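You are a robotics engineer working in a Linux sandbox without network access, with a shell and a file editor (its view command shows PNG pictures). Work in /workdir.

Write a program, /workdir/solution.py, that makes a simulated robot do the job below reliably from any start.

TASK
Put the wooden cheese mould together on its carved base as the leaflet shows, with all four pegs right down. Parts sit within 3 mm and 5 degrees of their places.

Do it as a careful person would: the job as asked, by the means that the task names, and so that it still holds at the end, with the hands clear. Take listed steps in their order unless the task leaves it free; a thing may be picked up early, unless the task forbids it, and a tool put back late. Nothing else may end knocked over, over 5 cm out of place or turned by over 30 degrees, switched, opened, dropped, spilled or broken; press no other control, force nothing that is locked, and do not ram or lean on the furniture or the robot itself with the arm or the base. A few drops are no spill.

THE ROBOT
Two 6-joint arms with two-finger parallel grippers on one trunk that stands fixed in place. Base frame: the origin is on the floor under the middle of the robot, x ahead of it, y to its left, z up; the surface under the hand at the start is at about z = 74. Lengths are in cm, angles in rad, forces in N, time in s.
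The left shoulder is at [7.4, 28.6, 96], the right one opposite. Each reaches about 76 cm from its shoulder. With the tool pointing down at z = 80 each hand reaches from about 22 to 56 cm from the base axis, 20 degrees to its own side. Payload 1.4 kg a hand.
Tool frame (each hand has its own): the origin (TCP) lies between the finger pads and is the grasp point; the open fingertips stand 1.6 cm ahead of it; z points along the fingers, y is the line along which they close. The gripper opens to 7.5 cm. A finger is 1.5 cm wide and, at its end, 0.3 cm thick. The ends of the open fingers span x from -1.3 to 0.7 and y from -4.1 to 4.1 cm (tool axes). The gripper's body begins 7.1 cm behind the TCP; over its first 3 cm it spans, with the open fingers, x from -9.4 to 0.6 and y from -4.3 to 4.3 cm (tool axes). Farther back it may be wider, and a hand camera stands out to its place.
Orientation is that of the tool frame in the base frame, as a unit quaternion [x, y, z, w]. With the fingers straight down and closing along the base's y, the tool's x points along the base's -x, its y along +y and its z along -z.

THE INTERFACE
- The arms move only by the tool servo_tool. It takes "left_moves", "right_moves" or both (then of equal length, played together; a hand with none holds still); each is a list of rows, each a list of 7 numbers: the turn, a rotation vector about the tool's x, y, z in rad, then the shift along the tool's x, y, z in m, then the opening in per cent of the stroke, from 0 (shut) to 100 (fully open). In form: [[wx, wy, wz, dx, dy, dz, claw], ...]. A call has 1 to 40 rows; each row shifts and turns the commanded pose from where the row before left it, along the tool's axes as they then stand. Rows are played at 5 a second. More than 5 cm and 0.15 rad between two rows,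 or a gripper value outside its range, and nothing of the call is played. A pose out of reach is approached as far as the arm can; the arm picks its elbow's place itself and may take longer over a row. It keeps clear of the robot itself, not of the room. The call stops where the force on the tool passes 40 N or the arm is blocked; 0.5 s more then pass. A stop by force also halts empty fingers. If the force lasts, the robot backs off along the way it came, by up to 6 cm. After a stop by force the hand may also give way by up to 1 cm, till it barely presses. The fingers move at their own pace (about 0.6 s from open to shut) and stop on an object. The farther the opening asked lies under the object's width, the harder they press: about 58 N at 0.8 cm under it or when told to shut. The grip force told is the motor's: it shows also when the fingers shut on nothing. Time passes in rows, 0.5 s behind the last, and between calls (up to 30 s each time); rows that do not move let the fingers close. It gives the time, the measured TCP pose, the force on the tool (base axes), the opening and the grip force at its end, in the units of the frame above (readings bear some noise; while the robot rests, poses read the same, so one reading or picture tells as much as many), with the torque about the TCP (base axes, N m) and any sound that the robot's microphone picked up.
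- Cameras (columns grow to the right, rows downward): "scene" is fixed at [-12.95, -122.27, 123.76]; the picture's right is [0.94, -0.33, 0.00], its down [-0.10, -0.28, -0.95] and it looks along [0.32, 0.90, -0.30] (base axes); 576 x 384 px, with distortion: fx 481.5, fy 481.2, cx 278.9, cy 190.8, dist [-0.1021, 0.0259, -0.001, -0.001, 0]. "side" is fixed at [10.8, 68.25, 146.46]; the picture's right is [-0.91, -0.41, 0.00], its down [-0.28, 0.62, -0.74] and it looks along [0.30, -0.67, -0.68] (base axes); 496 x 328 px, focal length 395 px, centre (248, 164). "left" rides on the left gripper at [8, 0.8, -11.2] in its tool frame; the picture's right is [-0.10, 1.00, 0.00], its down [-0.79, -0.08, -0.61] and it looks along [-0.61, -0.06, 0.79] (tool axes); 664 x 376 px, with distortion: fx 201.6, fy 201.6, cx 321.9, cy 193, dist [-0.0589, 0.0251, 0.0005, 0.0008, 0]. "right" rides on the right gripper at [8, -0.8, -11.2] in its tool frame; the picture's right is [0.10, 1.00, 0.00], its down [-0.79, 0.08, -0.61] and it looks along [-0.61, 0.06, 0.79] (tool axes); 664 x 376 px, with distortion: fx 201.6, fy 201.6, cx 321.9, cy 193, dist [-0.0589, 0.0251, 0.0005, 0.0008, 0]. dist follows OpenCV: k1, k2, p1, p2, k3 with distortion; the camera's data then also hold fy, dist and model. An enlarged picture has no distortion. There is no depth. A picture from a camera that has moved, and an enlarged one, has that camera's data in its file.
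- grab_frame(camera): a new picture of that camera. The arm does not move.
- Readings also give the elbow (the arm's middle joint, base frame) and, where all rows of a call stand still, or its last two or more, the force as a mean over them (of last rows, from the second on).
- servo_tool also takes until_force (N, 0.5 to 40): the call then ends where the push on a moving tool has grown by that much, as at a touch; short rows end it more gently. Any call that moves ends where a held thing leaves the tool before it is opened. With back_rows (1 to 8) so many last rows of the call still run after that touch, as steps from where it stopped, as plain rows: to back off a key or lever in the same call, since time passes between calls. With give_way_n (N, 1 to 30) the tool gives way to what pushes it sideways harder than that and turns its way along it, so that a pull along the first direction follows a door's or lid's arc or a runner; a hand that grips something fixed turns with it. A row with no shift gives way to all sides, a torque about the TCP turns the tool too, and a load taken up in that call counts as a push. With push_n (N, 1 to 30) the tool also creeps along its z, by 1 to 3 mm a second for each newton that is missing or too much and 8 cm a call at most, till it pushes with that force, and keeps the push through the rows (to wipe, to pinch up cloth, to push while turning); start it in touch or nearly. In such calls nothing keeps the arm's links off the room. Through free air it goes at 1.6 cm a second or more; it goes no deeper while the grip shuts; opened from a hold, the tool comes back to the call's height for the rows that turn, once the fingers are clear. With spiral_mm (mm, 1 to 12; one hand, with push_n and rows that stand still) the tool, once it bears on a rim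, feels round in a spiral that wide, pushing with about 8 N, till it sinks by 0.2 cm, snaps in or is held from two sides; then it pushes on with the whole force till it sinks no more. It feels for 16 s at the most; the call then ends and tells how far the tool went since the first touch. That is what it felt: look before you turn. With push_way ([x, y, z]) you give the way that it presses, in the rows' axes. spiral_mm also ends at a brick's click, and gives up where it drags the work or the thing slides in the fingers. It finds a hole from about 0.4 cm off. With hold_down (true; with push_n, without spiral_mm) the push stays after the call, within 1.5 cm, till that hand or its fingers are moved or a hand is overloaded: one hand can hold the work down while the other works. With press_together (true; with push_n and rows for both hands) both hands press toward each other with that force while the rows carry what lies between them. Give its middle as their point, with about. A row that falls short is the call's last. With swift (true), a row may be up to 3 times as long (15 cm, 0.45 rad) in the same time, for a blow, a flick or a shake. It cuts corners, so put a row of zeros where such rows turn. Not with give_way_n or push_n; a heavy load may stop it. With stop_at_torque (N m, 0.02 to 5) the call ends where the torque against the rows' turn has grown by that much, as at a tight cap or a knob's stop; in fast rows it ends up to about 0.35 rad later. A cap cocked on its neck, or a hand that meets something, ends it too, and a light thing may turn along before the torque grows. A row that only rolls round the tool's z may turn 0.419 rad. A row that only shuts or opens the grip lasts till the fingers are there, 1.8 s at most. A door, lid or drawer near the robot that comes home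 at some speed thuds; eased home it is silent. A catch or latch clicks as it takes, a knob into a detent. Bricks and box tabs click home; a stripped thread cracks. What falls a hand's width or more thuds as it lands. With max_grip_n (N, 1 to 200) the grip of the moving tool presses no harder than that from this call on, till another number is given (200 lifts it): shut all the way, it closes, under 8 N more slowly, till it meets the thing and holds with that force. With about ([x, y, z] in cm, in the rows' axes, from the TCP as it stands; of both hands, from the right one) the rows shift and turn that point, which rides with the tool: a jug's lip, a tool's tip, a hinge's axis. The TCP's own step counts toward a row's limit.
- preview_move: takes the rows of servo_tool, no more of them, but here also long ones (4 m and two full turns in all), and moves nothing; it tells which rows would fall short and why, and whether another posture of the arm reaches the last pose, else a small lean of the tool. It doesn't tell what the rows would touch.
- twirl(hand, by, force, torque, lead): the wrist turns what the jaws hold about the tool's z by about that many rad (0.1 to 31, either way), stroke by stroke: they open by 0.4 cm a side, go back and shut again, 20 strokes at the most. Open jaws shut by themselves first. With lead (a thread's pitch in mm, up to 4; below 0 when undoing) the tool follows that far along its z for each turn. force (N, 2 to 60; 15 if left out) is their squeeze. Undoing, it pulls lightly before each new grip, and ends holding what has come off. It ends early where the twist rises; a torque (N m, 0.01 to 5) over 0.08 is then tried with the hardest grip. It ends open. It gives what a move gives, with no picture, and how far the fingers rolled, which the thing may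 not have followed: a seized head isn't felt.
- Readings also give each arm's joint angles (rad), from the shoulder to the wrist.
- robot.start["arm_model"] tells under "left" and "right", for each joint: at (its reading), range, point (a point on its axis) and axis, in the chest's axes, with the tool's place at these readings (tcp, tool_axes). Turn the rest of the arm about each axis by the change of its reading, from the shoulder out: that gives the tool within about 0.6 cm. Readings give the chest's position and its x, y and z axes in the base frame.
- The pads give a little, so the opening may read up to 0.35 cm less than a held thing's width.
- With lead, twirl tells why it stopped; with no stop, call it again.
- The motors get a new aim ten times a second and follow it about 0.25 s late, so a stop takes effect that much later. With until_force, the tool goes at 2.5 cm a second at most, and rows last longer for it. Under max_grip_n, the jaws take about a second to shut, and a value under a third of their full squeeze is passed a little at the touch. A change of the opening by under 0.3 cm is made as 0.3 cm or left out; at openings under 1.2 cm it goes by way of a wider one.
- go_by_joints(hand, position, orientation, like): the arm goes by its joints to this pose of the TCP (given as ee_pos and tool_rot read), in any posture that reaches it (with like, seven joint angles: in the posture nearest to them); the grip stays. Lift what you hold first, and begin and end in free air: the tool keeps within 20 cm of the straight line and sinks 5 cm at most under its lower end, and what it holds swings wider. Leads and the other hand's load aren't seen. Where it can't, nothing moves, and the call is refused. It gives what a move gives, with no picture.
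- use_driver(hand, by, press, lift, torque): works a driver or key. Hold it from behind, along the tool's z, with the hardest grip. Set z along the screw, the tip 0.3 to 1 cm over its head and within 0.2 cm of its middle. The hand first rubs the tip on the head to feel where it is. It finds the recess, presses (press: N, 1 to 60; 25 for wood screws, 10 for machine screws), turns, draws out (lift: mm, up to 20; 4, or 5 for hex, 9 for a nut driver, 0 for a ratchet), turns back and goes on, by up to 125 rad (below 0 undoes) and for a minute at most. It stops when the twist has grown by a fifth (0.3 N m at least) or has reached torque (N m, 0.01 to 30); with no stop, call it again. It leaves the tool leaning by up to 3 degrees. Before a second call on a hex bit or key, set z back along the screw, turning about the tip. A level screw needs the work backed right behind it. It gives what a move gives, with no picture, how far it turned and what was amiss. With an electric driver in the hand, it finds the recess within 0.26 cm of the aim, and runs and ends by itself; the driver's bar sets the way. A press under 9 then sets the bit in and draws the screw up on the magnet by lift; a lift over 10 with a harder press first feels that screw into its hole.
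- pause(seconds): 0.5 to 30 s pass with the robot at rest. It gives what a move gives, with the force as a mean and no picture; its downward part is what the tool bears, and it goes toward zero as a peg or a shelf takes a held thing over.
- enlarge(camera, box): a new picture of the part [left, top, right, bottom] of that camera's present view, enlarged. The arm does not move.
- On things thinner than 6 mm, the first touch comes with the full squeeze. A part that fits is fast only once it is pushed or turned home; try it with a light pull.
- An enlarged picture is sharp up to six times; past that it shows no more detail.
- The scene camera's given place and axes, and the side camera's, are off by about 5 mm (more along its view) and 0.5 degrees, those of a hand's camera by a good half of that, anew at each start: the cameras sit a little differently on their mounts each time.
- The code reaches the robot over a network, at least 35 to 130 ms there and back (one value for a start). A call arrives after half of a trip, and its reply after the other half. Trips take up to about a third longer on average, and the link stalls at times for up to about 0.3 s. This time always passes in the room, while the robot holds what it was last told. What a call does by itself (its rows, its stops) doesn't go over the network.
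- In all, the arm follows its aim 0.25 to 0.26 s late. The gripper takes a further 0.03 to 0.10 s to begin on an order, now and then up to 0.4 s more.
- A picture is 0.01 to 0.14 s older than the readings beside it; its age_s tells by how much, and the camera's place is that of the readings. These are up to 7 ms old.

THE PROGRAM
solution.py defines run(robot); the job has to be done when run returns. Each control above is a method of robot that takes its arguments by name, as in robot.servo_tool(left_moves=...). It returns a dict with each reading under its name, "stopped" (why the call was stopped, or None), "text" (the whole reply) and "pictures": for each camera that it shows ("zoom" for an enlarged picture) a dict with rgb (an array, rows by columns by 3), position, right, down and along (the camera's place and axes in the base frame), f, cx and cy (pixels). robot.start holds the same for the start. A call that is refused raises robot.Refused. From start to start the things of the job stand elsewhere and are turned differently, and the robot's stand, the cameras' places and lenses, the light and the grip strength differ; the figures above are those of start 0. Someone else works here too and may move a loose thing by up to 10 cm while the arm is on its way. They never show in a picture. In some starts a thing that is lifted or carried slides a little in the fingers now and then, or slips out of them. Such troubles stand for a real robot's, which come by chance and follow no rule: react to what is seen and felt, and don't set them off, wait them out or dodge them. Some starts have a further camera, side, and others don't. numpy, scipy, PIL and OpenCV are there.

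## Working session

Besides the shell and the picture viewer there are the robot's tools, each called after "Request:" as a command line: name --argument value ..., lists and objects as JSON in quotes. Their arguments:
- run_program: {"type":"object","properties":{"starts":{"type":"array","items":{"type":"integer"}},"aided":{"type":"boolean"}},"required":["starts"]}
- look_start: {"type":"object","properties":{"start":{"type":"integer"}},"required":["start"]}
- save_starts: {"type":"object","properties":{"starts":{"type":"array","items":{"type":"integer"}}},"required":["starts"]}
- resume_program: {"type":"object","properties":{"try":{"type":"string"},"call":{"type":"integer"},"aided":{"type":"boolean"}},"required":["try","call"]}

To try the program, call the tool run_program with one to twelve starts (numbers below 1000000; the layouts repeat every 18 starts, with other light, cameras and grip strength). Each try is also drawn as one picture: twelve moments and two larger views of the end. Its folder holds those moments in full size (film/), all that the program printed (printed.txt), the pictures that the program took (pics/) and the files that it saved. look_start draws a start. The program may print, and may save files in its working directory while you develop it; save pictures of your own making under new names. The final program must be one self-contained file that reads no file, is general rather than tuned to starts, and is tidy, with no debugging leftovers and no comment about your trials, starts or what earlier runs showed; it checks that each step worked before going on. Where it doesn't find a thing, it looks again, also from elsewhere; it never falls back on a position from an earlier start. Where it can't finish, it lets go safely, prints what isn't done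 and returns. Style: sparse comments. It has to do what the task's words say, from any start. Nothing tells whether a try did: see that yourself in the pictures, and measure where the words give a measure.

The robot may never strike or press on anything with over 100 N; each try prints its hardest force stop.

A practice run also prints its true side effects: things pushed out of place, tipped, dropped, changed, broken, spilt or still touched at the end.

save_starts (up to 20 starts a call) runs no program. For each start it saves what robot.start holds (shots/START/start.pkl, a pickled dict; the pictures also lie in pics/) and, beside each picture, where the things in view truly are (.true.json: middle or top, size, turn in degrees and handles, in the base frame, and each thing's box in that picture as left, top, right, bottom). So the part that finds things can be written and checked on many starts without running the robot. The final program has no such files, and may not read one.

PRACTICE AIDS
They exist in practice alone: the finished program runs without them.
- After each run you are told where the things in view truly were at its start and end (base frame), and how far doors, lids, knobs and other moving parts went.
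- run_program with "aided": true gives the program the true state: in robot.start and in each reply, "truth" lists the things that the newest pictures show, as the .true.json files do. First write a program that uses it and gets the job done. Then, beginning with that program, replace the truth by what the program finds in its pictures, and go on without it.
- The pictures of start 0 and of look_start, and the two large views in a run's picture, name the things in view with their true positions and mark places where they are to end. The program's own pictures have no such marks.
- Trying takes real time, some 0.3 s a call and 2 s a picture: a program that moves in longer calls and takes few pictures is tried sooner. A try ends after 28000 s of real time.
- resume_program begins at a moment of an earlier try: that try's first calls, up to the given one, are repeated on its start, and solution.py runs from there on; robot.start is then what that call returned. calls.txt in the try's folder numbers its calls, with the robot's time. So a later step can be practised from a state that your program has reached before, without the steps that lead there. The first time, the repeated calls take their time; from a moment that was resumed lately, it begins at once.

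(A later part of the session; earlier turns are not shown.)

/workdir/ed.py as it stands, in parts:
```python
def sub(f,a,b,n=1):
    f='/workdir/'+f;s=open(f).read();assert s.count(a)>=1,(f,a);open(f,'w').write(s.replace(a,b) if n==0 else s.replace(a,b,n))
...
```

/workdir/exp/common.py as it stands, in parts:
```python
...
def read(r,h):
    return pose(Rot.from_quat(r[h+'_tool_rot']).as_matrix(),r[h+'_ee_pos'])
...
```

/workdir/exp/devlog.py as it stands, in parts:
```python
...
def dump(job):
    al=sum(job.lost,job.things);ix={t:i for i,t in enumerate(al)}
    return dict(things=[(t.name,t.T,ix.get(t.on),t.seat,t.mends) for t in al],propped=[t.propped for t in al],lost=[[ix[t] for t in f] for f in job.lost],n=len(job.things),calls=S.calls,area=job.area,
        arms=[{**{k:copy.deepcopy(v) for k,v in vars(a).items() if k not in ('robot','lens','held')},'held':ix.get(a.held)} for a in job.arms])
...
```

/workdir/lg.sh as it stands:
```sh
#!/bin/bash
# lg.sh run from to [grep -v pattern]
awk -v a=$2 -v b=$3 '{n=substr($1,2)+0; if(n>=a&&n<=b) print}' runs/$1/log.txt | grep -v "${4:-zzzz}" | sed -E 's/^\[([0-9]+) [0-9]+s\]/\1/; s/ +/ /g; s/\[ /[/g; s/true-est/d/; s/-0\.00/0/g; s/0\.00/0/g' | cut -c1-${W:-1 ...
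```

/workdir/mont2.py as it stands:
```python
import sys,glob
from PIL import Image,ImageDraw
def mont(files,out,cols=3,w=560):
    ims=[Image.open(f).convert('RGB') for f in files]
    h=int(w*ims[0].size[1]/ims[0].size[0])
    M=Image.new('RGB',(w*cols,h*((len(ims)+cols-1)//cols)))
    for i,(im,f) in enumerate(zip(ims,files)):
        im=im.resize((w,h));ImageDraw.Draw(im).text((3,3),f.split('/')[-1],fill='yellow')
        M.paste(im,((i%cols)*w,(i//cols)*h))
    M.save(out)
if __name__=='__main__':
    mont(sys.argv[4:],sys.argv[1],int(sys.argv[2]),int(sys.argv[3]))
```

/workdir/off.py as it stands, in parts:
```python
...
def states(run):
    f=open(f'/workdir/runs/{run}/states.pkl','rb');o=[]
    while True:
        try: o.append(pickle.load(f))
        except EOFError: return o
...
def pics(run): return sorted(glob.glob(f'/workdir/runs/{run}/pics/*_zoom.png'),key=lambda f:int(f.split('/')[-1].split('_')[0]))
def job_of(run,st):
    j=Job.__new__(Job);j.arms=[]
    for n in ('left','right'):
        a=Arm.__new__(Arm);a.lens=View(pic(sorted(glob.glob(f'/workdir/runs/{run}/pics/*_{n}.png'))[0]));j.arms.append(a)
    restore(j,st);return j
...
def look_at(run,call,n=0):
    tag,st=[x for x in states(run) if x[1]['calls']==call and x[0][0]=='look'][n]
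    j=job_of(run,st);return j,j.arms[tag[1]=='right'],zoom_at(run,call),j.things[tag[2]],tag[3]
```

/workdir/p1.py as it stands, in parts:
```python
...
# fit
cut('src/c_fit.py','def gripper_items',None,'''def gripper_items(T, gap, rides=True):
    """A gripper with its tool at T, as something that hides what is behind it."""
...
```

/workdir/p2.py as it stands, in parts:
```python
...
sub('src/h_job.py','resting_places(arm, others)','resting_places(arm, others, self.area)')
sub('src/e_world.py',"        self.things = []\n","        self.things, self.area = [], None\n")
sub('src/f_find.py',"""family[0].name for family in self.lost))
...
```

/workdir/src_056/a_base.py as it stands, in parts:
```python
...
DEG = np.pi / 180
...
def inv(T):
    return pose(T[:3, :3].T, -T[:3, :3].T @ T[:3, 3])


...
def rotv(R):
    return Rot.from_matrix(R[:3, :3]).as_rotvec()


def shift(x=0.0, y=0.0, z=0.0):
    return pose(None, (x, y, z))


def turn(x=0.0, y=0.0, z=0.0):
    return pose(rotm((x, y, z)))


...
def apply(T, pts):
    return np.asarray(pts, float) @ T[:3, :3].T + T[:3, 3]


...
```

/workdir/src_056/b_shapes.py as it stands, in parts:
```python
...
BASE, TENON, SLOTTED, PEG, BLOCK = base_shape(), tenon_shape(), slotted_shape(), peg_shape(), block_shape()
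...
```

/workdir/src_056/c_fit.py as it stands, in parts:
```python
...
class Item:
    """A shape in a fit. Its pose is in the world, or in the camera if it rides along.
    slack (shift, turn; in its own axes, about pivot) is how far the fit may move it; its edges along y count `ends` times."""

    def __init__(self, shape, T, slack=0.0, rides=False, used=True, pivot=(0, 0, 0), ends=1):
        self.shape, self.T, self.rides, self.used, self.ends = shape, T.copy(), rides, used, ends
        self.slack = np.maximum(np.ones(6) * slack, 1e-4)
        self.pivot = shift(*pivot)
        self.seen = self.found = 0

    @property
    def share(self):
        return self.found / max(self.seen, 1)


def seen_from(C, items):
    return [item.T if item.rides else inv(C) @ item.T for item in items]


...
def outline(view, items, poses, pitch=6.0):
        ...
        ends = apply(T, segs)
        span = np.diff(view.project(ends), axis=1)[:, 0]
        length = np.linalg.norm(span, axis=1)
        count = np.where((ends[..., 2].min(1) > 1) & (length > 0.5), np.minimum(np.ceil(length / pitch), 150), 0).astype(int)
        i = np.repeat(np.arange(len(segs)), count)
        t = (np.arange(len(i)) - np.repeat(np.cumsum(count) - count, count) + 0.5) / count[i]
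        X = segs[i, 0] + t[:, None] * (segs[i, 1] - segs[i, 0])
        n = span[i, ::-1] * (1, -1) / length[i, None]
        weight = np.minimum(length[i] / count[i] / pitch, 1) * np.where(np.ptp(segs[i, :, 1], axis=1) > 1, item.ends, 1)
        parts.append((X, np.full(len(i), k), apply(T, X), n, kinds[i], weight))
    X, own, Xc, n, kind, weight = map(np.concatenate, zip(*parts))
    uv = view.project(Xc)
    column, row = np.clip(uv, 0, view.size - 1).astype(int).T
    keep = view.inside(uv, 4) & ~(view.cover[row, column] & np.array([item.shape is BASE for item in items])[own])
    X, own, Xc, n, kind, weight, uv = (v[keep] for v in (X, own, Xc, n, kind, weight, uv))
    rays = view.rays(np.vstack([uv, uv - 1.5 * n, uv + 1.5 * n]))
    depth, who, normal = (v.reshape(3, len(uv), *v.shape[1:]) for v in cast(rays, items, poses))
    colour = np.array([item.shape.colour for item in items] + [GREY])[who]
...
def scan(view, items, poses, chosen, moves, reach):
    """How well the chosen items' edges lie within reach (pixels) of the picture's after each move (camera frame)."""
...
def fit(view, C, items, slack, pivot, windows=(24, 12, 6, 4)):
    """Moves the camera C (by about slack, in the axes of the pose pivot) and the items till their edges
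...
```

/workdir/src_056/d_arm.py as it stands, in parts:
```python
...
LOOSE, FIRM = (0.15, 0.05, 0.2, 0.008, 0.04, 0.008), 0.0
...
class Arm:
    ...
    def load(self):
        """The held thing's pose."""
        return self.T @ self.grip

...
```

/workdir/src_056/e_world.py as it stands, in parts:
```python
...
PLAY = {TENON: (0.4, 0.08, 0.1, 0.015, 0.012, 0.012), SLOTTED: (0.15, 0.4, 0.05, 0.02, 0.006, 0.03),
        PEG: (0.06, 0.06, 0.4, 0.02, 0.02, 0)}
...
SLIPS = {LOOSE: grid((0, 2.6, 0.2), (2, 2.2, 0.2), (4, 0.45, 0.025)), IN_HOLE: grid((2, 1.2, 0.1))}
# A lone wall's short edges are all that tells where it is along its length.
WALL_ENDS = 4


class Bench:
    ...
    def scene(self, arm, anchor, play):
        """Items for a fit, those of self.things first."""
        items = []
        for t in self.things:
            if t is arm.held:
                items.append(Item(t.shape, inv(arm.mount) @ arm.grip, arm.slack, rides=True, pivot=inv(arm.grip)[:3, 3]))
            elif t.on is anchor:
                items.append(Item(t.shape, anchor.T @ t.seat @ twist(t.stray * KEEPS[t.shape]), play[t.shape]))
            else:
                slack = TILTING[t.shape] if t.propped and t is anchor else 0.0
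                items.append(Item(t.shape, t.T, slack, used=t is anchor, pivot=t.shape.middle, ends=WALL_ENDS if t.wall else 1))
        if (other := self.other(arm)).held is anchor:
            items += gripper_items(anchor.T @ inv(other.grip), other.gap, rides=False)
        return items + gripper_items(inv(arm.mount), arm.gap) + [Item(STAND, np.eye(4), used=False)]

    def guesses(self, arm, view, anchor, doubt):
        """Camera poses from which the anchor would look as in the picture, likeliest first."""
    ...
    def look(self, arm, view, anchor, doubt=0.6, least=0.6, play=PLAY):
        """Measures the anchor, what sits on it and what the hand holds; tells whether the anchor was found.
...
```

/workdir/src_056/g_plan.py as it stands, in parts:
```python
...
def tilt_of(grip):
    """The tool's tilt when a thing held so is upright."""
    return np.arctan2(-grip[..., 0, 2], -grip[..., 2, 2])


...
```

View /workdir/runs/057_start190/film.png

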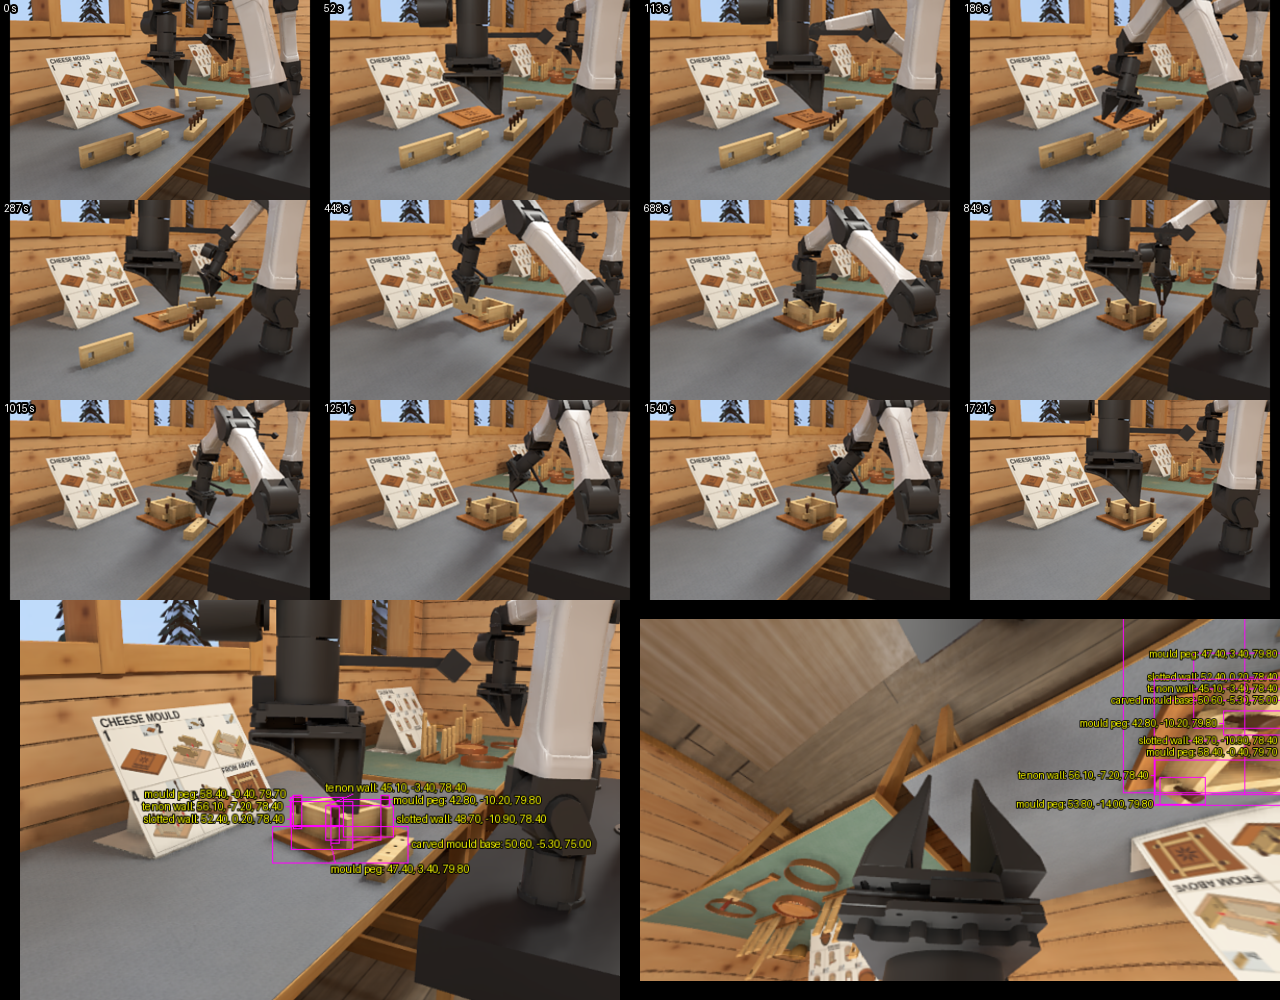

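```bash
cd /workdir && grep -E "DROP|LANDED|TROUBLE|PROPPED|DRAG|wiped|TEXT|MEND|FOUND" runs/057_start190/log.txt | cut -c1-220 | head -70
```

```text
[24 896s] FOUND base [50.31 -5.20 75.00] true-est [ 0.09  0.00 -0.00] yaw -0
[24 896s] FOUND peg block [34.97  3.27 75.60] true-est [0.23 0.23 0.00] yaw -1
[24 896s] FOUND peg [33.53 -5.65 75.04] true-est [ 0.27  0.35 -0.44] yaw 88
[29 909s] DRAG left peg [33.53 -5.65 75.04] z [ 0.51  0.13 -0.85] [ 1.99 -0.20  0.00 -0.20 -1.99  0.00]
[40 928s] TEXT servo_tool stops so far: 1, the hardest at 40 N | stopped in row 13 (left hand): the force on the tool passed its limit at 40 N (the readings are from after the stop); the commanded pose is now the measure
[40 928s] TROUBLE stopped in row 13 (left hand): the force on the tool passed its limit at 40 N (the readings are from after the stop); the commanded pose is now the measured one
[41 929s] TEXT servo_tool stops so far: 1, the hardest at 40 N
[42 932s] TEXT servo_tool stops so far: 1, the hardest at 40 N
[43 933s] TEXT servo_tool stops so far: 1, the hardest at 40 N
[44 938s] TEXT servo_tool stops so far: 1, the hardest at 40 N
[45 938s] TEXT go_by_joints stops so far: 1, the hardest at 40 N
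[50 938s] FOUND base [51.38 -5.08 75.00] true-est [-0.88 -0.12 -0.00] yaw -2
[50 938s] FOUND peg block [35.93  3.12 75.60] true-est [-0.73  0.38 -0.00] yaw -2
[50 938s] FOUND peg [33.81 -7.31 74.66] true-est [-1.11  0.21 -0.06] yaw 82
[51 950s] TEXT servo_tool stops so far: 1, the hardest at 40 N
[52 951s] TEXT go_by_joints stops so far: 1, the hardest at 40 N
[54 953s] TEXT servo_tool stops so far: 1, the hardest at 40 N
[55 958s] TEXT servo_tool stops so far: 1, the hardest at 40 N
[56 959s] TEXT go_by_joints stops so far: 1, the hardest at 40 N
[57 964s] TEXT servo_tool stops so far: 1, the hardest at 40 N
[58 965s] TEXT go_by_joints stops so far: 1, the hardest at 40 N
[60 968s] TEXT servo_tool stops so far: 1, the hardest at 40 N
[62 970s] TEXT servo_tool stops so far: 1, the hardest at 40 N
[63 972s] TEXT servo_tool stops so far: 1, the hardest at 40 N
[64 973s] TEXT servo_tool stops so far: 1, the hardest at 40 N
[65 974s] TEXT servo_tool stops so far: 1, the hardest at 40 N
[66 976s] TEXT servo_tool stops so far: 1, the hardest at 40 N
[67 977s] TEXT servo_tool stops so far: 1, the hardest at 40 N
[67 977s] TROUBLE the right hand does not get round the peg
[68 978s] TEXT servo_tool stops so far: 1, the hardest at 40 N
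[69 980s] TEXT servo_tool stops so far: 1, the hardest at 40 N
[70 982s] TEXT servo_tool stops so far: 1, the hardest at 40 N
[71 988s] TEXT servo_tool stops so far: 1, the hardest at 40 N
[72 988s] TEXT go_by_joints stops so far: 1, the hardest at 40 N
[73 992s] TEXT servo_tool stops so far: 1, the hardest at 40 N
[74 993s] TEXT go_by_joints stops so far: 1, the hardest at 40 N
[80 993s] FOUND base [51.40 -5.08 75.00] true-est [-0.90 -0.12 -0.00] yaw -2
[80 993s] FOUND peg block [35.35  3.07 75.60] true-est [-0.15  0.43  0.00] yaw -2
[80 993s] FOUND peg [32.81 -7.32 74.66] true-est [-0.11  0.22 -0.06] yaw 80
[81 1005s] TEXT servo_tool stops so far: 1, the hardest at 40 N
[82 1006s] TEXT go_by_joints stops so far: 1, the hardest at 40 N
[84 1009s] TEXT servo_tool stops so far: 1, the hardest at 40 N
[85 1012s] TEXT servo_tool stops so far: 1, the hardest at 40 N
[86 1013s] TEXT go_by_joints stops so far: 1, the hardest at 40 N
[88 1015s] TEXT servo_tool stops so far: 1, the hardest at 40 N
[90 1016s] TEXT servo_tool stops so far: 1, the hardest at 40 N
[91 1018s] TEXT servo_tool stops so far: 1, the hardest at 40 N
[92 1020s] TEXT servo_tool stops so far: 1, the hardest at 40 N
[93 1021s] TEXT servo_tool stops so far: 1, the hardest at 40 N
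[94 1023s] TEXT servo_tool stops so far: 1, the hardest at 40 N
[95 1024s] TEXT servo_tool stops so far: 1, the hardest at 40 N
[96 1026s] TEXT servo_tool stops so far: 1, the hardest at 40 N
[97 1027s] TEXT servo_tool stops so far: 1, the hardest at 40 N
[98 1030s] TEXT servo_tool stops so far: 1, the hardest at 40 N
[99 1036s] TEXT servo_tool stops so far: 1, the hardest at 40 N
[100 1037s] TEXT go_by_joints stops so far: 1, the hardest at 40 N
[102 1040s] TEXT servo_tool stops so far: 1, the hardest at 40 N
[103 1042s] TEXT servo_tool stops so far: 1, the hardest at 40 N
[104 1043s] TEXT servo_tool stops so far: 1, the hardest at 40 N
[105 1048s] TEXT servo_tool stops so far: 1, the hardest at 40 N
[106 1050s] TEXT servo_tool stops so far: 1, the hardest at 40 N
[107 1051s] TEXT servo_tool stops so far: 1, the hardest at 40 N
[108 1052s] TEXT servo_tool stops so far: 1, the hardest at 40 N
[109 1054s] TEXT servo_tool stops so far: 1, the hardest at 40 N
[111 1058s] TEXT servo_tool stops so far: 1, the hardest at 40 N
[112 1058s] TEXT go_by_joints stops so far: 1, the hardest at 40 N
[114 1061s] TEXT servo_tool stops so far: 1, the hardest at 40 N
[116 1063s] TEXT servo_tool stops so far: 1, the hardest at 40 N
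[117 1065s] TEXT servo_tool stops so far: 1, the hardest at 40 N
[118 1066s] TEXT servo_tool stops so far: 1, the hardest at 40 N
```

```bash
cd /workdir && W=200 ./lg.sh 057_start190 29 45 'stops so far: 1, the hardest at 40 N$'; grep -E "TROUBLE|MEND" runs/057_start190/log.txt | cut -c1-150; sed -n '542,543p' runs/057_start190/calls.txt | cut -c1-400
```

```text
29 look left base 0.96 [50.18 -5.78 72.29] err [-0.80] [2.20 3.15] f 346 
29 slott 0.96 [5.96 0.03 1.39 0.22 -0.06 -90.06] d [0.06 0.03 0.01]
29 peg 0.99 [7.23 -5.90 2.13 -0.22 -0.04 0] d [0.07 0.04 0.07]
29 peg 0.99 [-7.14 -5.83 2.23 0.08 0.37 0] d [0.03 0.01 0.07]
29 peg 0.96 [7.29 5.84 2.27 -0.13 -0.24 0] d [0.04 -0.05 0.03]
29 tenon 0.97 [0.17 5.80 1.37 -0.30 0.25 -0.18] d [0.05 -0.03 0.03]
29 tenon 0.92 [0.08 -5.80 1.37 -0.26 0.13 -0.09] d [0 0 0.03]
29 slott 0.96 [-5.80 0.03 1.39 -0.22 -0.04 -90.31] d [0.07 0.01 0.01]
29 look left base 0.96 [50.18 -5.78 72.29] err [-0.81] [2.20 3.12] f 346 ASKEW
29 slott 0.96 [5.97 0 1.34 0.17 -0.13 -90.08] d [0.04 0.06 0.06]
29 peg 0.99 [7.24 -5.90 2.12 -0.09 -0.09 0] d [0.06 0.05 0.08]
29 peg 0.99 [-7.13 -5.83 2.23 0.07 0.32 0] d [0.02 0.01 0.07]
29 peg 0.96 [7.33 5.83 2.23 0.07 -0.48 0] d [0.01 -0.03 0.07]
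29 tenon 0.97 [0.17 5.80 1.36 -0.29 0.43 -0.28] d [0.04 -0.03 0.04]
29 tenon 0.98 [0.10 -5.81 1.36 -0.16 0.33 -0.30] d [-0.03 0.02 0.04]
29 slott 0.96 [-5.83 -0.01 1.32 -0.22 -0.05 -90.33] d [0.10 0.04 0.08]
29 faults ['s0.9', 'p-0.5', 'p0.2', 'p0.2', 't0.0', 't0.0', 's0.2']
29 DRAG left peg [33.53 -5.65 75.04] z [0.51 0.13 -0.85] [1.99 -0.20 0 -0.20 -1.99 0]
30 claw 1.0 1.04
33 look left peg 0.94 [29.61 -6.20 -5.56] err [-0.81] [2.20 3.12] f 489 
34 slide miss [0.13 0.14 -0.36] [0.38 -0.16 0.34] F [-0.9, 0.7, -0.1]
35 look left peg 0.93 [29.49 -6.26 -5.78] err [-0.81] [2.20 3.12] f 463 
36 slide miss [0.19 0.06 -0.32] [0.37 0.04 0.19] F [-0.7, 1.7, -0.5]
39 settle True 3 [-0.02 0.05 0] [0.23 0.51 0.07]
40 TEXT servo_tool stops so far: 1, the hardest at 40 N | stopped in row 13 (left hand): the force on the tool passed its limit at 40 N (the readings are from after the stop); the commanded pose is no
40 TROUBLE stopped in row 13 (left hand): the force on the tool passed its limit at 40 N (the readings are from after the stop); the commanded pose is now the measured one
40 >> back_off
42 slide miss [0.19 -0.22 0.36] [0.24 0.17 0.06] F [-1.0, 1.8, -0.1]
42 >> back_off
43 >> survey
45 >> search
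[40 928s] TROUBLE stopped in row 13 (left hand): the force on the tool passed its limit at 40 N (the readings are from after the stop); the commanded 
[67 977s] TROUBLE the right hand does not get round the peg
[364 1372s] TROUBLE a peg does not find its hole
[373 1388s] TROUBLE a peg slipped out of the left hand
[388 1413s] MEND slotted wall [-5.80  0.00] 5.23
[577 1681s] MEND slotted wall [5.80 0.00] 1.10
542 927.6 s servo_tool
543 928.8 s servo_tool
```

```bash
cd /workdir && W=130 ./lg.sh 057_start190 100 175 'stops so far: 1, the hardest at 40 N$\| tenon 0\| slott 0\| peg 0.9. \[-*7\.' | head -90
```

```text
101 look left base 0.94 [50 -5.75 71.03] err [-1.25] [2.92 3.45] f 205 
101 peg 0.99 [7.25 -5.90 2.16 -0.01 0.04 0] d [0.01 0.16 0.04]
101 peg 0.99 [7.33 5.86 2.31 -0.38 -0.41 0] d [0.10 -0.05 -0.01]
101 HELD peg 0.96 [2.58 2.59 8.77 1.25 33.31 -87.74] d [0.02 -0.20 0.01] grip [-1.25 0 6.12]
102 slide miss [0.16 -0.02 0.42] [-0.19 -0.47 0.28] F [-1.0, 0.3, -0.6]
103 settle True 1 [-0.04 -0.07 0.21] [-0.08 0.26 -0.18]
105 slide miss [0.12 -0.03 0.49] [-0.09 -0.40 -0.04] F [-1.2, 0.3, -0.5]
106 settle True 1 [-0.02 0.06 -0.28] [0.57 0.34 0.10]
109 slide miss [0.07 0.01 0.36] [-0.10 -0.28 -0.10] F [-0.9, 0.4, -1.3]
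110 look left base 0.95 [50.32 -5.78 72.20] err [-0.92] [2.50 3.18] f 340 
110 peg 0.99 [7.25 -5.90 2.11 -0.04 0.06 0] d [0.01 0.15 0.09]
110 peg 0.95 [7.31 5.84 2.27 -0.10 -0.39 0] d [0.12 -0.02 0.03]
110 HELD peg 0.80 [2.38 4.33 5.92 -0.57 0.66 -91.08] d [0.09 1.33 0.28] grip [-0.25 0.02 6.91]
110 >> put_peg
113 look left base 0.94 [50.08 -5.76 72.31] err [-0.94] [2.42 3.33] f 323 
113 peg 0.98 [7.25 -5.90 2.10 -0.18 0.37 0] d [-0.01 0.14 0.10]
113 peg 0.99 [7.30 5.84 2.27 -0.13 -0.14 0] d [0.11 -0.02 0.03]
113 HELD peg 0.80 [-3.78 6.10 10.24 0.10 2.50 -90.28] d [0.11 1.04 0.46] grip [-0.12 0.03 7.11]
114 slide miss [-0.04 -0.03 0.33] [-0.12 -0.28 -0.19] F [0.9, -0.9, 0.4]
115 look left base 0.94 [49.95 -6.00 72.02] err [-0.98] [2.39 3.43] f 366 
115 peg 0.99 [7.26 -5.89 2.10 -0.26 0.55 0] d [-0.02 0.13 0.10]
115 peg 0.98 [7.30 5.85 2.28 -0.20 -0.05 0] d [0.11 -0.03 0.02]
115 HELD peg 0.75 [-3.51 5.96 8.55 0.17 1.34 -89.52] d [0.06 1.08 0.35] grip [-0.12 0.01 7.09]
123 settle False 8 [-0.23 0.19 -0.87] [-0.06 -0.72 -0.23]
124 sink 1.17 [-0.18 0.15 -1.68] F [0.0, 0.1, -0.2]
125 press 3 moved [-0.74 0.63 -1.06] F [-0.9, 1.3, 0.3]
126 press 3 moved [-0.63 0.70 -1.00] F [-0.6, 0.3, 0.9]
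127 press 3 moved [-0.66 0.68 -0.90] F [-0.2, -0.2, 0.2]
128 press 3 moved [-0.56 0.57 -0.94] F [-0.1, -0.4, 0.8]
129 >> gauge
130 look left base 0.93 [49.98 -5.93 72.26] err [-0.83] [2.22 3.11] f 540 
130 slott nan [5.97 0.05 1.34 -0.20 -0.09 -90.25] d [0.03 0 0.06]
130 peg nan [7.26 -5.89 2.10 -0.26 0.55 0] d [-0.02 0.13 0.10]
130 peg nan [-7.13 -5.84 2.22 0.10 0.56 0] d [-0.02 0.11 0.08]
130 peg nan [7.30 5.85 2.28 -0.20 -0.05 0] d [0.11 -0.03 0.02]
130 tenon 1.00 [0.12 -5.75 1.38 -0.48 0.42 -0.08] d [-0.05 -0.06 0.02]
130 HELD peg 0.65 [-2.15 9.22 2.90 3.66 7.65 -89.62] d [0.06 1.03 0.64] grip [-0.12 0.01 7.09]
131 look left base 0.93 [50.01 -5.95 72.37] err [-0.76] [2.25 3.24] f 324 
131 peg 0.94 [7.24 -5.90 2.14 -0.10 0.31 0] d [0 0.15 0.06]
131 peg nan [-7.13 -5.84 2.22 0.10 0.56 0] d [-0.02 0.11 0.08]
131 peg 0.99 [7.30 5.84 2.28 -0.08 -0.10 0] d [0.12 -0.02 0.02]
131 HELD peg 0.72 [-2.12 9.44 3.01 3.75 8.92 -89.64] d [0.04 0.88 0.54] grip [-0.08 0.02 7.07]
131 look left base 0.93 [50.01 -5.95 72.36] err [-0.76] [2.26 3.23] f 324 
131 peg 0.91 [7.24 -5.90 2.14 -0.10 0.29 0] d [0.01 0.15 0.06]
131 peg nan [-7.13 -5.84 2.22 0.10 0.56 0] d [-0.02 0.11 0.08]
131 peg 0.99 [7.29 5.84 2.28 -0.08 -0.04 0] d [0.12 -0.01 0.02]
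131 HELD peg 0.30 [-2.19 13.01 7.40 3.76 8.91 -89.63] d [0.11 -2.68 -3.85] grip [4.11 -0.19 3.29]
132 look left base 0.95 [49.98 -5.93 72.32] err [-0.82] [2.18 3.16] f 553 
132 slott nan [5.98 0 1.36 0.01 -0.02 -90.38] d [0.03 0.06 0.04]
132 peg nan [7.24 -5.90 2.14 -0.10 0.29 0] d [0.01 0.15 0.06]
132 peg nan [-7.13 -5.84 2.22 0.10 0.56 0] d [-0.02 0.11 0.08]
132 peg nan [7.29 5.84 2.28 -0.08 -0.04 0] d [0.12 -0.01 0.02]
132 HELD peg 0.67 [-2.15 9.41 2.95 3.65 8.88 -89.60] d [0.06 0.92 0.50] grip [-0.08 0.02 7.07]
137 settle False 5 [-0.05 0.15 -0.27] [0.87 -1.04 3.54]
138 look left base 0.92 [49.89 -5.89 72.01] err [-1.06] [2.55 3.40] f 379 
138 peg 0.94 [7.25 -5.90 2.13 -0.28 0.44 0] d [-0.01 0.13 0.07]
138 peg nan [-7.13 -5.84 2.22 0.10 0.56 0] d [-0.02 0.11 0.08]
138 peg nan [7.29 5.84 2.28 -0.08 -0.04 0] d [0.12 -0.01 0.02]
138 HELD peg 0.65 [-7.14 5.60 5.53 -0.73 0.74 -93.23] d [0.17 1.05 0.47] grip [-0.08 0.02 7.07]
139 look left base 0.93 [49.88 -5.87 72.06] err [-1.07] [2.60 3.45] f 299 
139 peg 0.96 [7.24 -5.90 2.13 -0.27 0.29 0] d [0.01 0.13 0.07]
139 peg nan [-7.13 -5.84 2.22 0.10 0.56 0] d [-0.02 0.11 0.08]
139 peg 0.97 [7.29 5.85 2.29 -0.22 -0.46 0] d [0.15 -0.04 0.01]
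139 HELD peg 0.81 [-7.22 5.48 5.24 -1.00 9.89 -93.43] d [0.27 1.73 0.81] grip [-1.37 0.04 7.23]
139 >> caught
140 sink -1.66 [0.14 -0.20 1.63] F [-0.3, -0.1, 0.8]
141 sink -2.13 [0.18 -0.13 2.15] F [0.7, -0.7, -0.7]
142 slide miss [-0.02 -0.07 0.27] [-0.10 -0.33 -0.14] F [-0.5, 0.9, 0.4]
143 look left base 0.94 [49.95 -5.96 71.80] err [-1.09] [2.63 3.46] f 370 
143 peg 0.94 [7.25 -5.90 2.13 -0.19 0.47 0] d [-0.01 0.14 0.07]
143 peg 1.00 [7.29 5.85 2.27 -0.36 0.07 0] d [0.11 -0.04 0.03]
143 HELD peg 0.69 [-3.76 6.87 8.87 0.17 0.67 -89.54] d [0.06 0.88 0.23] grip [-0.46 0.01 6.96]
145 settle True 2 [-0.28 0.17 -0.71] [1.10 0.54 -1.09]
146 sink 1.01 [-0.07 0.16 -1.19] F [0.3, 0.0, 0.7]
147 press 3 moved [-0.67 0.74 -1.47] F [-0.3, 0.2, 0.4]
148 press 3 moved [-0.82 0.81 -1.54] F [0.4, 0.4, 0.4]
149 press 3 moved [-0.70 0.67 -1.39] F [-0.9, 0.2, 0.5]
150 press 3 moved [-0.69 0.75 -1.29] F [-0.8, -0.8, 0.6]
151 >> gauge
152 look left base 0.91 [49.97 -5.94 71.92] err [-0.94] [2.46 3.14] f 503 
152 peg 0.94 [7.25 -5.90 2.09 -0.26 0.49 0] d [-0.02 0.13 0.11]
152 peg nan [-7.14 -5.83 2.25 0.05 0.47 0] d [-0.01 0.11 0.05]
152 peg nan [7.29 5.85 2.27 -0.36 0.07 0] d [0.11 -0.04 0.03]
152 HELD peg 0.80 [-1.83 9.40 1.44 3.49 7.00 -88.73] d [0.01 0.91 0.39] grip [-0.46 0.01 6.96]
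152 look left base 0.89 [49.97 -5.94 71.91] err [-0.94] [2.46 3.14] f 503 
152 peg 0.94 [7.25 -5.90 2.10 -0.28 0.46 0] d [-0.01 0.13 0.10]
152 peg nan [-7.14 -5.83 2.25 0.05 0.47 0] d [-0.01 0.11 0.05]
152 peg nan [7.29 5.85 2.27 -0.36 0.07 0] d [0.11 -0.04 0.03]
152 HELD peg 0.15 [-1.96 16.25 7.40 3.49 7.00 -88.73] d [0.13 -5.94 -5.57] grip [7.07 -0.32 1.89]
153 look left base 0.89 [49.95 -5.94 71.95] err [-0.96] [2.47 3.10] f 517 
```

```bash
cd /workdir && ls runs/057_start190/ | grep -E "fit(101|110|113|115|130|143)"; python3 mont2.py v/m.jpg 3 440 runs/057_start190/fit101.jpg runs/057_start190/fit110.jpg runs/057_start190/fit113.jpg runs/057_start190/fit115.jpg runs/057_start190/fit130.jpg runs/057_start190/fit143.jpg; W=150 ./lg.sh 057_start190 84 101 'stops so far: 1, the hardest at 40 N$\| tenon 0\| slott 0\| peg 0.9. \[-*7\.'; cat off.py | head -50
```

```text
fit101.jpg
fit110.jpg
fit113.jpg
fit115.jpg
fit130.jpg
fit143.jpg
84 claw 2.9 2.94
87 look left peg 0.88 [28.89 -6.98 -18.67] err [-0.74] [2.55 3.25] f 407 
88 slide miss [-0.06 0.01 -0.43] [0.23 0.24 -0.07] F [-1.1, 1.0, -0.1]
89 look left peg 0.95 [28.68 -7.13 -18.68] err [-0.72] [2.52 3.30] f 471 
90 settle True 1 [0.16 -0.01 -0.31] [-0.03 0.02 0.41]
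91 slide miss [0.20 -0.11 -0.39] [-0.18 -0.03 0.14] F [-1.0, 1.0, 2.3]
96 settle False 5 [0.17 -0.12 -0.36] [-0.42 0.29 0.18]
97 claw 0 1.51
98 slide miss [0.06 -0.11 0.35] [-0.24 -0.15 0] F [0.0, 0.4, -0.4]
98 >> upend
101 look left base 0.94 [50 -5.75 71.03] err [-1.25] [2.92 3.45] f 205 
101 peg 0.99 [7.25 -5.90 2.16 -0.01 0.04 0] d [0.01 0.16 0.04]
101 peg 0.99 [7.33 5.86 2.31 -0.38 -0.41 0] d [0.10 -0.05 -0.01]
101 HELD peg 0.96 [2.58 2.59 8.77 1.25 33.31 -87.74] d [0.02 -0.20 0.01] grip [-1.25 0 6.12]
import pickle,json,glob,sys,types
from PIL import Image
exec(''.join(open(f).read() for f in sorted(glob.glob('/workdir/src/*.py'))))
_s=open('/workdir/exp/devlog.py').read()
exec(_s[_s.index('def six('):_s.index('class Spy')]);exec(_s[_s.index('def restore('):_s.index('STATES=')])
np.set_printoptions(precision=2,suppress=True,linewidth=200,floatmode='fixed')
def states(run):
    f=open(f'/workdir/runs/{run}/states.pkl','rb');o=[]
    while True:
        try: o.append(pickle.load(f))
        except EOFError: return o
def pic(fn):
    p=json.load(open(fn[:-4]+'.json'));p['rgb']=np.array(Image.open(fn).convert('RGB'));return p
def pics(run): return sorted(glob.glob(f'/workdir/runs/{run}/pics/*_zoom.png'),key=lambda f:int(f.split('/')[-1].split('_')[0]))
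def job_of(run,st):
    j=Job.__new__(Job);j.arms=[]
    for n in ('left','right'):
        a=Arm.__new__(Arm);a.lens=View(pic(sorted(glob.glob(f'/workdir/runs/{run}/pics/*_{n}.png'))[0]));j.arms.append(a)
    restore(j,st);return j
def zoom_at(run,call):
    L=[l.split() for l in open(f'/workdir/runs/{run}/calls.txt') if l[0].isdigit()]
    k=sum(1 for l in L[:call] if l[-1]=='enlarge');return View(pic(pics(run)[k-1]))
def look_at(run,call,n=0):
    tag,st=[x for x in states(run) if x[1]['calls']==call and x[0][0]=='look'][n]
    j=job_of(run,st);return j,j.arms[tag[1]=='right'],zoom_at(run,call),j.things[tag[2]],tag[3]
```

View /workdir/v/m.jpg

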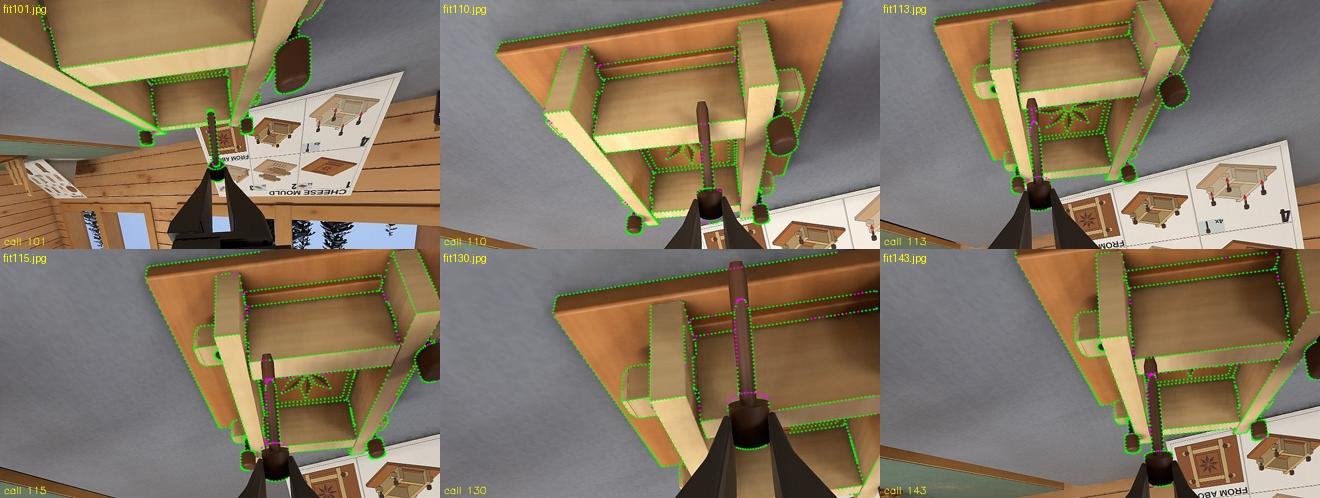

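```bash
cd /workdir && cat > /tmp/pg.py <<'E'
exec(open('/workdir/off.py').read())
run='057_start190'
print(open(f'/workdir/runs/{run}/calls.txt').read()[:300])
L=[l.split() for l in open(f'/workdir/runs/{run}/calls.txt') if l[0].isdigit()]
print(len(L),len(pics(run)),sum(l[-1]=='enlarge' for l in L),sum(l[-1]=='enlarge' for l in L[502:]), pics(run)[:2])
print([(s['calls'],t[0]) for t,s in states(run) if 100<s['calls']<120])
E
python3 /tmp/pg.py
```

```text
1 4.2 s servo_tool
2 5.1 s go_by_joints
3 7.7 s servo_tool
4 8.5 s go_by_joints
5 8.6 s enlarge
6 8.8 s grab_frame
7 9.5 s enlarge
8 12.3 s enlarge
9 14.7 s enlarge
10 16.8 s enlarge
11 18.6 s enlarge
12 20.6 s enlarge
13 25.2 s servo_tool
14 26.0 s go_by_joints
15 29.7 s servo_tool
16 30.5 s go_by_
1104 145 278 145 ['/workdir/runs/057_start190/pics/565_zoom.png', '/workdir/runs/057_start190/pics/566_zoom.png']
[(101, 'look'), (110, 'look'), (110, 'put_peg'), (113, 'look'), (115, 'look')]
```

```bash
cd /workdir && python3 - <<'E'
s=open('off.py').read()
s=s.replace("""def zoom_at(run,call):
    L=[l.split() for l in open(f'/workdir/runs/{run}/calls.txt') if l[0].isdigit()]
""","""FIRST={'057_start190':502}
def zoom_at(run,call):
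    L=[l.split() for l in open(f'/workdir/runs/{run}/calls.txt') if l[0].isdigit()][FIRST.get(run,0):]
""")
open('off.py','w').write(s)
E
cat > /tmp/pg.py <<'E'
exec(open('/workdir/off.py').read())
run='057_start190'
for call in (110,113,115):
    j,arm,view,anchor,a=look_at(run,call)
    print(call,a,arm.slack==LOOSE,arm.grip[:3,3],tilt_of(arm.grip)/DEG)
    C=next(j.guesses(arm,view,anchor,0.6));items=j.scene(arm,anchor,PLAY)
    C=fit(view,C,items,(.5,.5,.3,.01,.01,.03),shift(*(C@inv(arm.mount))[:3,3]),(12,6,4))
    k=j.things.index(arm.held);item=items[k];poses=seen_from(C,items)
    moves=item.pivot@SLIPS[LOOSE]@inv(item.pivot)
    sc=scan(view,items,poses,[k],poses[k]@moves@inv(poses[k]),max(3,view.f/150))
    s2=sc-0.015*np.linalg.norm(moves[:,:3,3],axis=1);s3=sc-0.015*np.linalg.norm(SLIPS[LOOSE][:,:3,3],axis=1)
    print(' share',item.share,'mid',sc[len(sc)//2])
    for s in (sc,s2,s3):
        b=s.argmax();print('  ',s[b].round(3),SLIPS[LOOSE][b][:3,3],rotv(SLIPS[LOOSE][b])/DEG)
E
python3 /tmp/pg.py
```

```text
110 (0.6, 0.72) True [3.12 0.00 6.11] 29.999999999999996
 share 0.796426533975917 mid 0.7194140245194754
   0.751 [ 0.40  0.00 -0.20] [ 0.00 18.62  0.00]
   0.744 [-0.20  0.00  0.20] [0.00 1.43 0.00]
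   0.746 [-0.20  0.00  0.20] [0.00 1.43 0.00]
113 (2.2, 0.72) True [ 3.29 -0.04  6.08] 30.48857612935222
 share 0.7950443399344975 mid 0.641569247333601
   0.692 [0.60 0.00 0.00] [0.00 5.73 0.00]
   0.691 [0.60 0.00 0.00] [0.00 5.73 0.00]
   0.686 [0.00 0.00 0.20] [0.00 2.86 0.00]
115 (0.5, 0.72) True [ 3.70 -0.07  6.07] 32.356796930695985
 share 0.7454687504411635 mid 0.620695986243788
   0.694 [-0.20  0.00  0.40] [ 0.00 22.92  0.00]
   0.682 [0.80 0.00 0.00] [ 0.00 11.46  0.00]
   0.688 [-0.20  0.00  0.40] [ 0.00 22.92  0.00]
```

```bash
cd /workdir && cat > /tmp/pg2.py <<'E'
import sys
exec(open('/workdir/off.py').read())
rng=np.random.default_rng(1);out=[]
def tip(arm,view): 
    X=apply(inv(arm.mount)@arm.grip,(0,0,0));return X/np.linalg.norm(X)*17
for run in sys.argv[1:]:
    sts=[(t,s) for t,s in states(run) if t[0]=='look'];seen=set()
    for tag,st in sts:
        if st['calls'] in seen: continue
        seen.add(st['calls'])
        j=job_of(run,st);arm=j.arms[tag[1]=='right']
        if not(arm.held and arm.held.shape is PEG and arm.slack==LOOSE and j.things[tag[2]] is j.base): continue
        view=zoom_at(run,st['calls']);doubt=tag[3][0]
        j.look(arm,view,j.base,doubt,.72);ref=tip(arm,view);s0=arm.held.share;g0=arm.grip.copy()
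        row=[]
        for n in range(4):
            j=job_of(run,st);arm=j.arms[tag[1]=='right']
            arm.grip=(turn(y=rng.choice([-1,1])*rng.uniform(8,24)*DEG)@g0 if n<2 else g0@shift(z=rng.choice([-1,1])*rng.uniform(.4,1.1)))
            j.look(arm,view,j.base,doubt,.72);row.append((np.linalg.norm(tip(arm,view)-ref),arm.held.share))
        out.append(row);print(run,st['calls'],'%.2f'%s0,'%d'%view.f,' '.join('%.2f/%.2f'%r for r in row))
o=np.array(out)[...,0];print('bad turn',(o[:,:2]>.15).mean(),'bad slide',(o[:,2:]>.15).mean())
E
time python3 /tmp/pg2.py 054_start175 050_start85 050_start103 050_start121 | tail -45
```

```text
054_start175 222 0.94 333 2.19/0.52 0.01/0.91 0.00/0.77 0.02/0.91
054_start175 224 0.97 361 0.87/0.85 0.03/0.79 0.02/1.00 0.01/1.00
054_start175 270 0.98 321 0.06/0.81 0.81/0.90 0.02/0.98 0.01/0.98
054_start175 272 0.99 350 0.04/0.88 0.93/0.90 0.03/0.87 0.01/0.99
054_start175 316 0.99 317 0.02/0.99 0.05/0.93 0.00/0.99 0.03/0.99
054_start175 318 0.98 402 0.01/0.98 0.01/0.99 0.02/0.98 0.01/0.98
054_start175 360 0.99 318 0.02/0.99 0.04/0.99 0.02/0.99 0.00/0.99
054_start175 362 0.98 421 0.01/0.98 0.01/0.98 0.01/0.77 0.01/0.91
bad turn 0.25 bad slide 0.0
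real	0m22.775s
user	0m36.156s
sys	0m2.020s
```

```bash
cd /workdir && python3 - <<'E'
from ed import *
E
cat ed.py; for r in runs/05[0-3]_*; do [ -f $r/states.pkl ] && echo $r $(grep -c "HELD peg" $r/log.txt); done
```

```text
def sub(f,a,b,n=1):
    f='/workdir/'+f;s=open(f).read();assert s.count(a)>=1,(f,a);open(f,'w').write(s.replace(a,b) if n==0 else s.replace(a,b,n))
def cut(f,a,b,new=''):
    f='/workdir/'+f;s=open(f).read();i=s.index(a);j=s.index(b,i) if b else len(s);open(f,'w').write(s[:i]+new+s[j:])
runs/050_start103 0
runs/050_start121 0
runs/050_start139 0
runs/050_start157 0
runs/050_start175 0
runs/050_start85 0
runs/051_start180 0
runs/051_start181 0
runs/051_start182 0
runs/051_start183 0
runs/051_start184 0
runs/051_start185 0
runs/051_start186 0
runs/051_start187 0
runs/051_start188 0
runs/051_start189 0
runs/052_start182 37
runs/052_start184 9
runs/053_start183 32
runs/053_start190 30
runs/053_start191 38
runs/053_start192 36
runs/053_start193 36
runs/053_start194 20
runs/053_start195 0
runs/053_start196 34
```

```bash
cd /workdir && python3 - <<'E'
from ed import *
sub('src/c_fit.py',"""        weight = np.minimum(length[i] / count[i] / pitch, 1) * np.where(np.ptp(segs[i, :, 1], axis=1) > 1, item.ends, 1)
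""","""        end = segs[i, :, 2].max(1) < 0.6 if item.shape is PEG else np.ptp(segs[i, :, 1], axis=1) > 1
        weight = np.minimum(length[i] / count[i] / pitch, 1) * np.where(end, item.ends, 1)
""")
sub('src/c_fit.py',"its edges along y count `ends` times.","a wall's ends and a peg's tip count `ends` times.")
sub('src/e_world.py',"""                items.append(Item(t.shape, inv(arm.mount) @ arm.grip, arm.slack, rides=True, pivot=inv(arm.grip)[:3, 3]))
""","""                items.append(Item(t.shape, inv(arm.mount) @ arm.grip, arm.slack, rides=True, pivot=inv(arm.grip)[:3, 3],
                                  ends=PEG_TIP if t.shape is PEG and arm.slack == LOOSE else 1))
""")
sub('src/e_world.py',"WALL_ENDS = 4\n","WALL_ENDS, PEG_TIP = 4, 3\n")
E
sed -i 's/^rng=/PEG_TIP=float(sys.argv.pop(1))\nrng=/; s/;print(run,st.*$/;S0.append(s0);REF[run,st["calls"]]=ref/; s/^def tip/S0=[];REF={}\ndef tip/' /tmp/pg2.py
cat >> /tmp/pg2.py <<'E'
print(PEG_TIP,len(S0),'share',np.sort(S0)[:8]);pickle.dump(REF,open(f'/tmp/ref{int(PEG_TIP)}.pkl','wb'))
if PEG_TIP>1:
    R=pickle.load(open('/tmp/ref1.pkl','rb'));print('moved',sorted([(round(np.linalg.norm(R[k]-REF[k]),2),k) for k in R])[-6:])
E
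R="054_start175 053_start183 053_start191 053_start192 053_start193 053_start196 052_start182 057_start190"
export OMP_NUM_THREADS=1 OPENBLAS_NUM_THREADS=1
python3 /tmp/pg2.py 1 $R; (python3 /tmp/pg2.py 3 $R > /tmp/o3 & python3 /tmp/pg2.py 5 $R >/tmp/o5; wait); cat /tmp/o3 /tmp/o5
```

```text
Traceback (most recent call last):
  File "/tmp/pg2.py", line 15, in <module>
    view=zoom_at(run,st['calls']);doubt=tag[3][0]
                                        ~~~~~~^^^
IndexError: tuple index out of range
Traceback (most recent call last):
  File "/tmp/pg2.py", line 15, in <module>
    view=zoom_at(run,st['calls']);doubt=tag[3][0]
                                        ~~~~~~^^^
IndexError: tuple index out of range
Traceback (most recent call last):
  File "/tmp/pg2.py", line 15, in <module>
    view=zoom_at(run,st['calls']);doubt=tag[3][0]
                                        ~~~~~~^^^
IndexError: tuple index out of range
```

```bash
cd /workdir && sed -i 's/doubt=tag\[3\]\[0\]/doubt=(tag[3] or [.6])[0]/' /tmp/pg2.py
R="054_start175 053_start183 053_start191 053_start192 053_start193 053_start196 052_start182 057_start190"
export OMP_NUM_THREADS=1 OPENBLAS_NUM_THREADS=1
python3 /tmp/pg2.py 1 $R; (python3 /tmp/pg2.py 3 $R > /tmp/o3 & python3 /tmp/pg2.py 5 $R >/tmp/o5; wait); cat /tmp/o3 /tmp/o5
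```

```text
bad turn 0.4887640449438202 bad slide 0.30337078651685395
1.0 89 share [0.64 0.65 0.66 0.67 0.68 0.68 0.69 0.71]
bad turn 0.2696629213483146 bad slide 0.24719101123595505
3.0 89 share [0.64 0.65 0.66 0.67 0.68 0.68 0.68 0.71]
moved [(np.float64(0.66), ('057_start190', 271)), (np.float64(0.83), ('057_start190', 187)), (np.float64(1.03), ('057_start190', 506)), (np.float64(1.05), ('057_start190', 143)), (np.float64(1.24), ('057_start190', 437)), (np.float64(1.53), ('057_start190', 115))]
bad turn 0.20786516853932585 bad slide 0.17415730337078653
5.0 89 share [0.64 0.64 0.68 0.69 0.71 0.72 0.73 0.75]
moved [(np.float64(1.07), ('057_start190', 447)), (np.float64(1.25), ('057_start190', 437)), (np.float64(1.32), ('057_start190', 432)), (np.float64(1.35), ('057_start190', 139)), (np.float64(1.53), ('057_start190', 115)), (np.float64(1.6), ('057_start190', 113))]
```

```bash
cd /workdir && R="054_start175 053_start183 053_start191 053_start192 053_start193 053_start196 052_start182"
export OMP_NUM_THREADS=1 OPENBLAS_NUM_THREADS=1
(python3 /tmp/pg2.py 1 $R >/tmp/o1;python3 /tmp/pg2.py 8 $R >/tmp/o8 ) & (sleep 20; python3 /tmp/pg2.py 3 $R > /tmp/o3 ; python3 /tmp/pg2.py 5 $R >/tmp/o5); wait; cat /tmp/o1 /tmp/o3 /tmp/o5 /tmp/o8 | sed 's/np.float64//g'
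```

```text
bad turn 0.29310344827586204 bad slide 0.0
1.0 58 share [0.89 0.89 0.90 0.91 0.92 0.94 0.94 0.95]
bad turn 0.05172413793103448 bad slide 0.0
3.0 58 share [0.91 0.91 0.92 0.93 0.93 0.93 0.94 0.96]
moved [((0.01), ('053_start193', 624)), ((0.01), ('053_start196', 431)), ((0.01), ('053_start196', 517)), ((0.01), ('053_start196', 519)), ((0.01), ('054_start175', 224)), ((0.02), ('053_start193', 523))]
bad turn 0.04310344827586207 bad slide 0.0
5.0 58 share [0.91 0.92 0.93 0.94 0.94 0.94 0.95 0.96]
moved [((0.01), ('053_start196', 561)), ((0.01), ('054_start175', 222)), ((0.01), ('054_start175', 224)), ((0.01), ('054_start175', 270)), ((0.01), ('054_start175', 362)), ((0.02), ('053_start193', 523))]
bad turn 0.034482758620689655 bad slide 0.0
8.0 58 share [0.89 0.94 0.95 0.95 0.95 0.95 0.96 0.97]
moved [((0.01), ('054_start175', 224)), ((0.01), ('054_start175', 270)), ((0.01), ('054_start175', 360)), ((0.01), ('054_start175', 362)), ((0.02), ('053_start191', 664)), ((0.03), ('053_start193', 523))]
```

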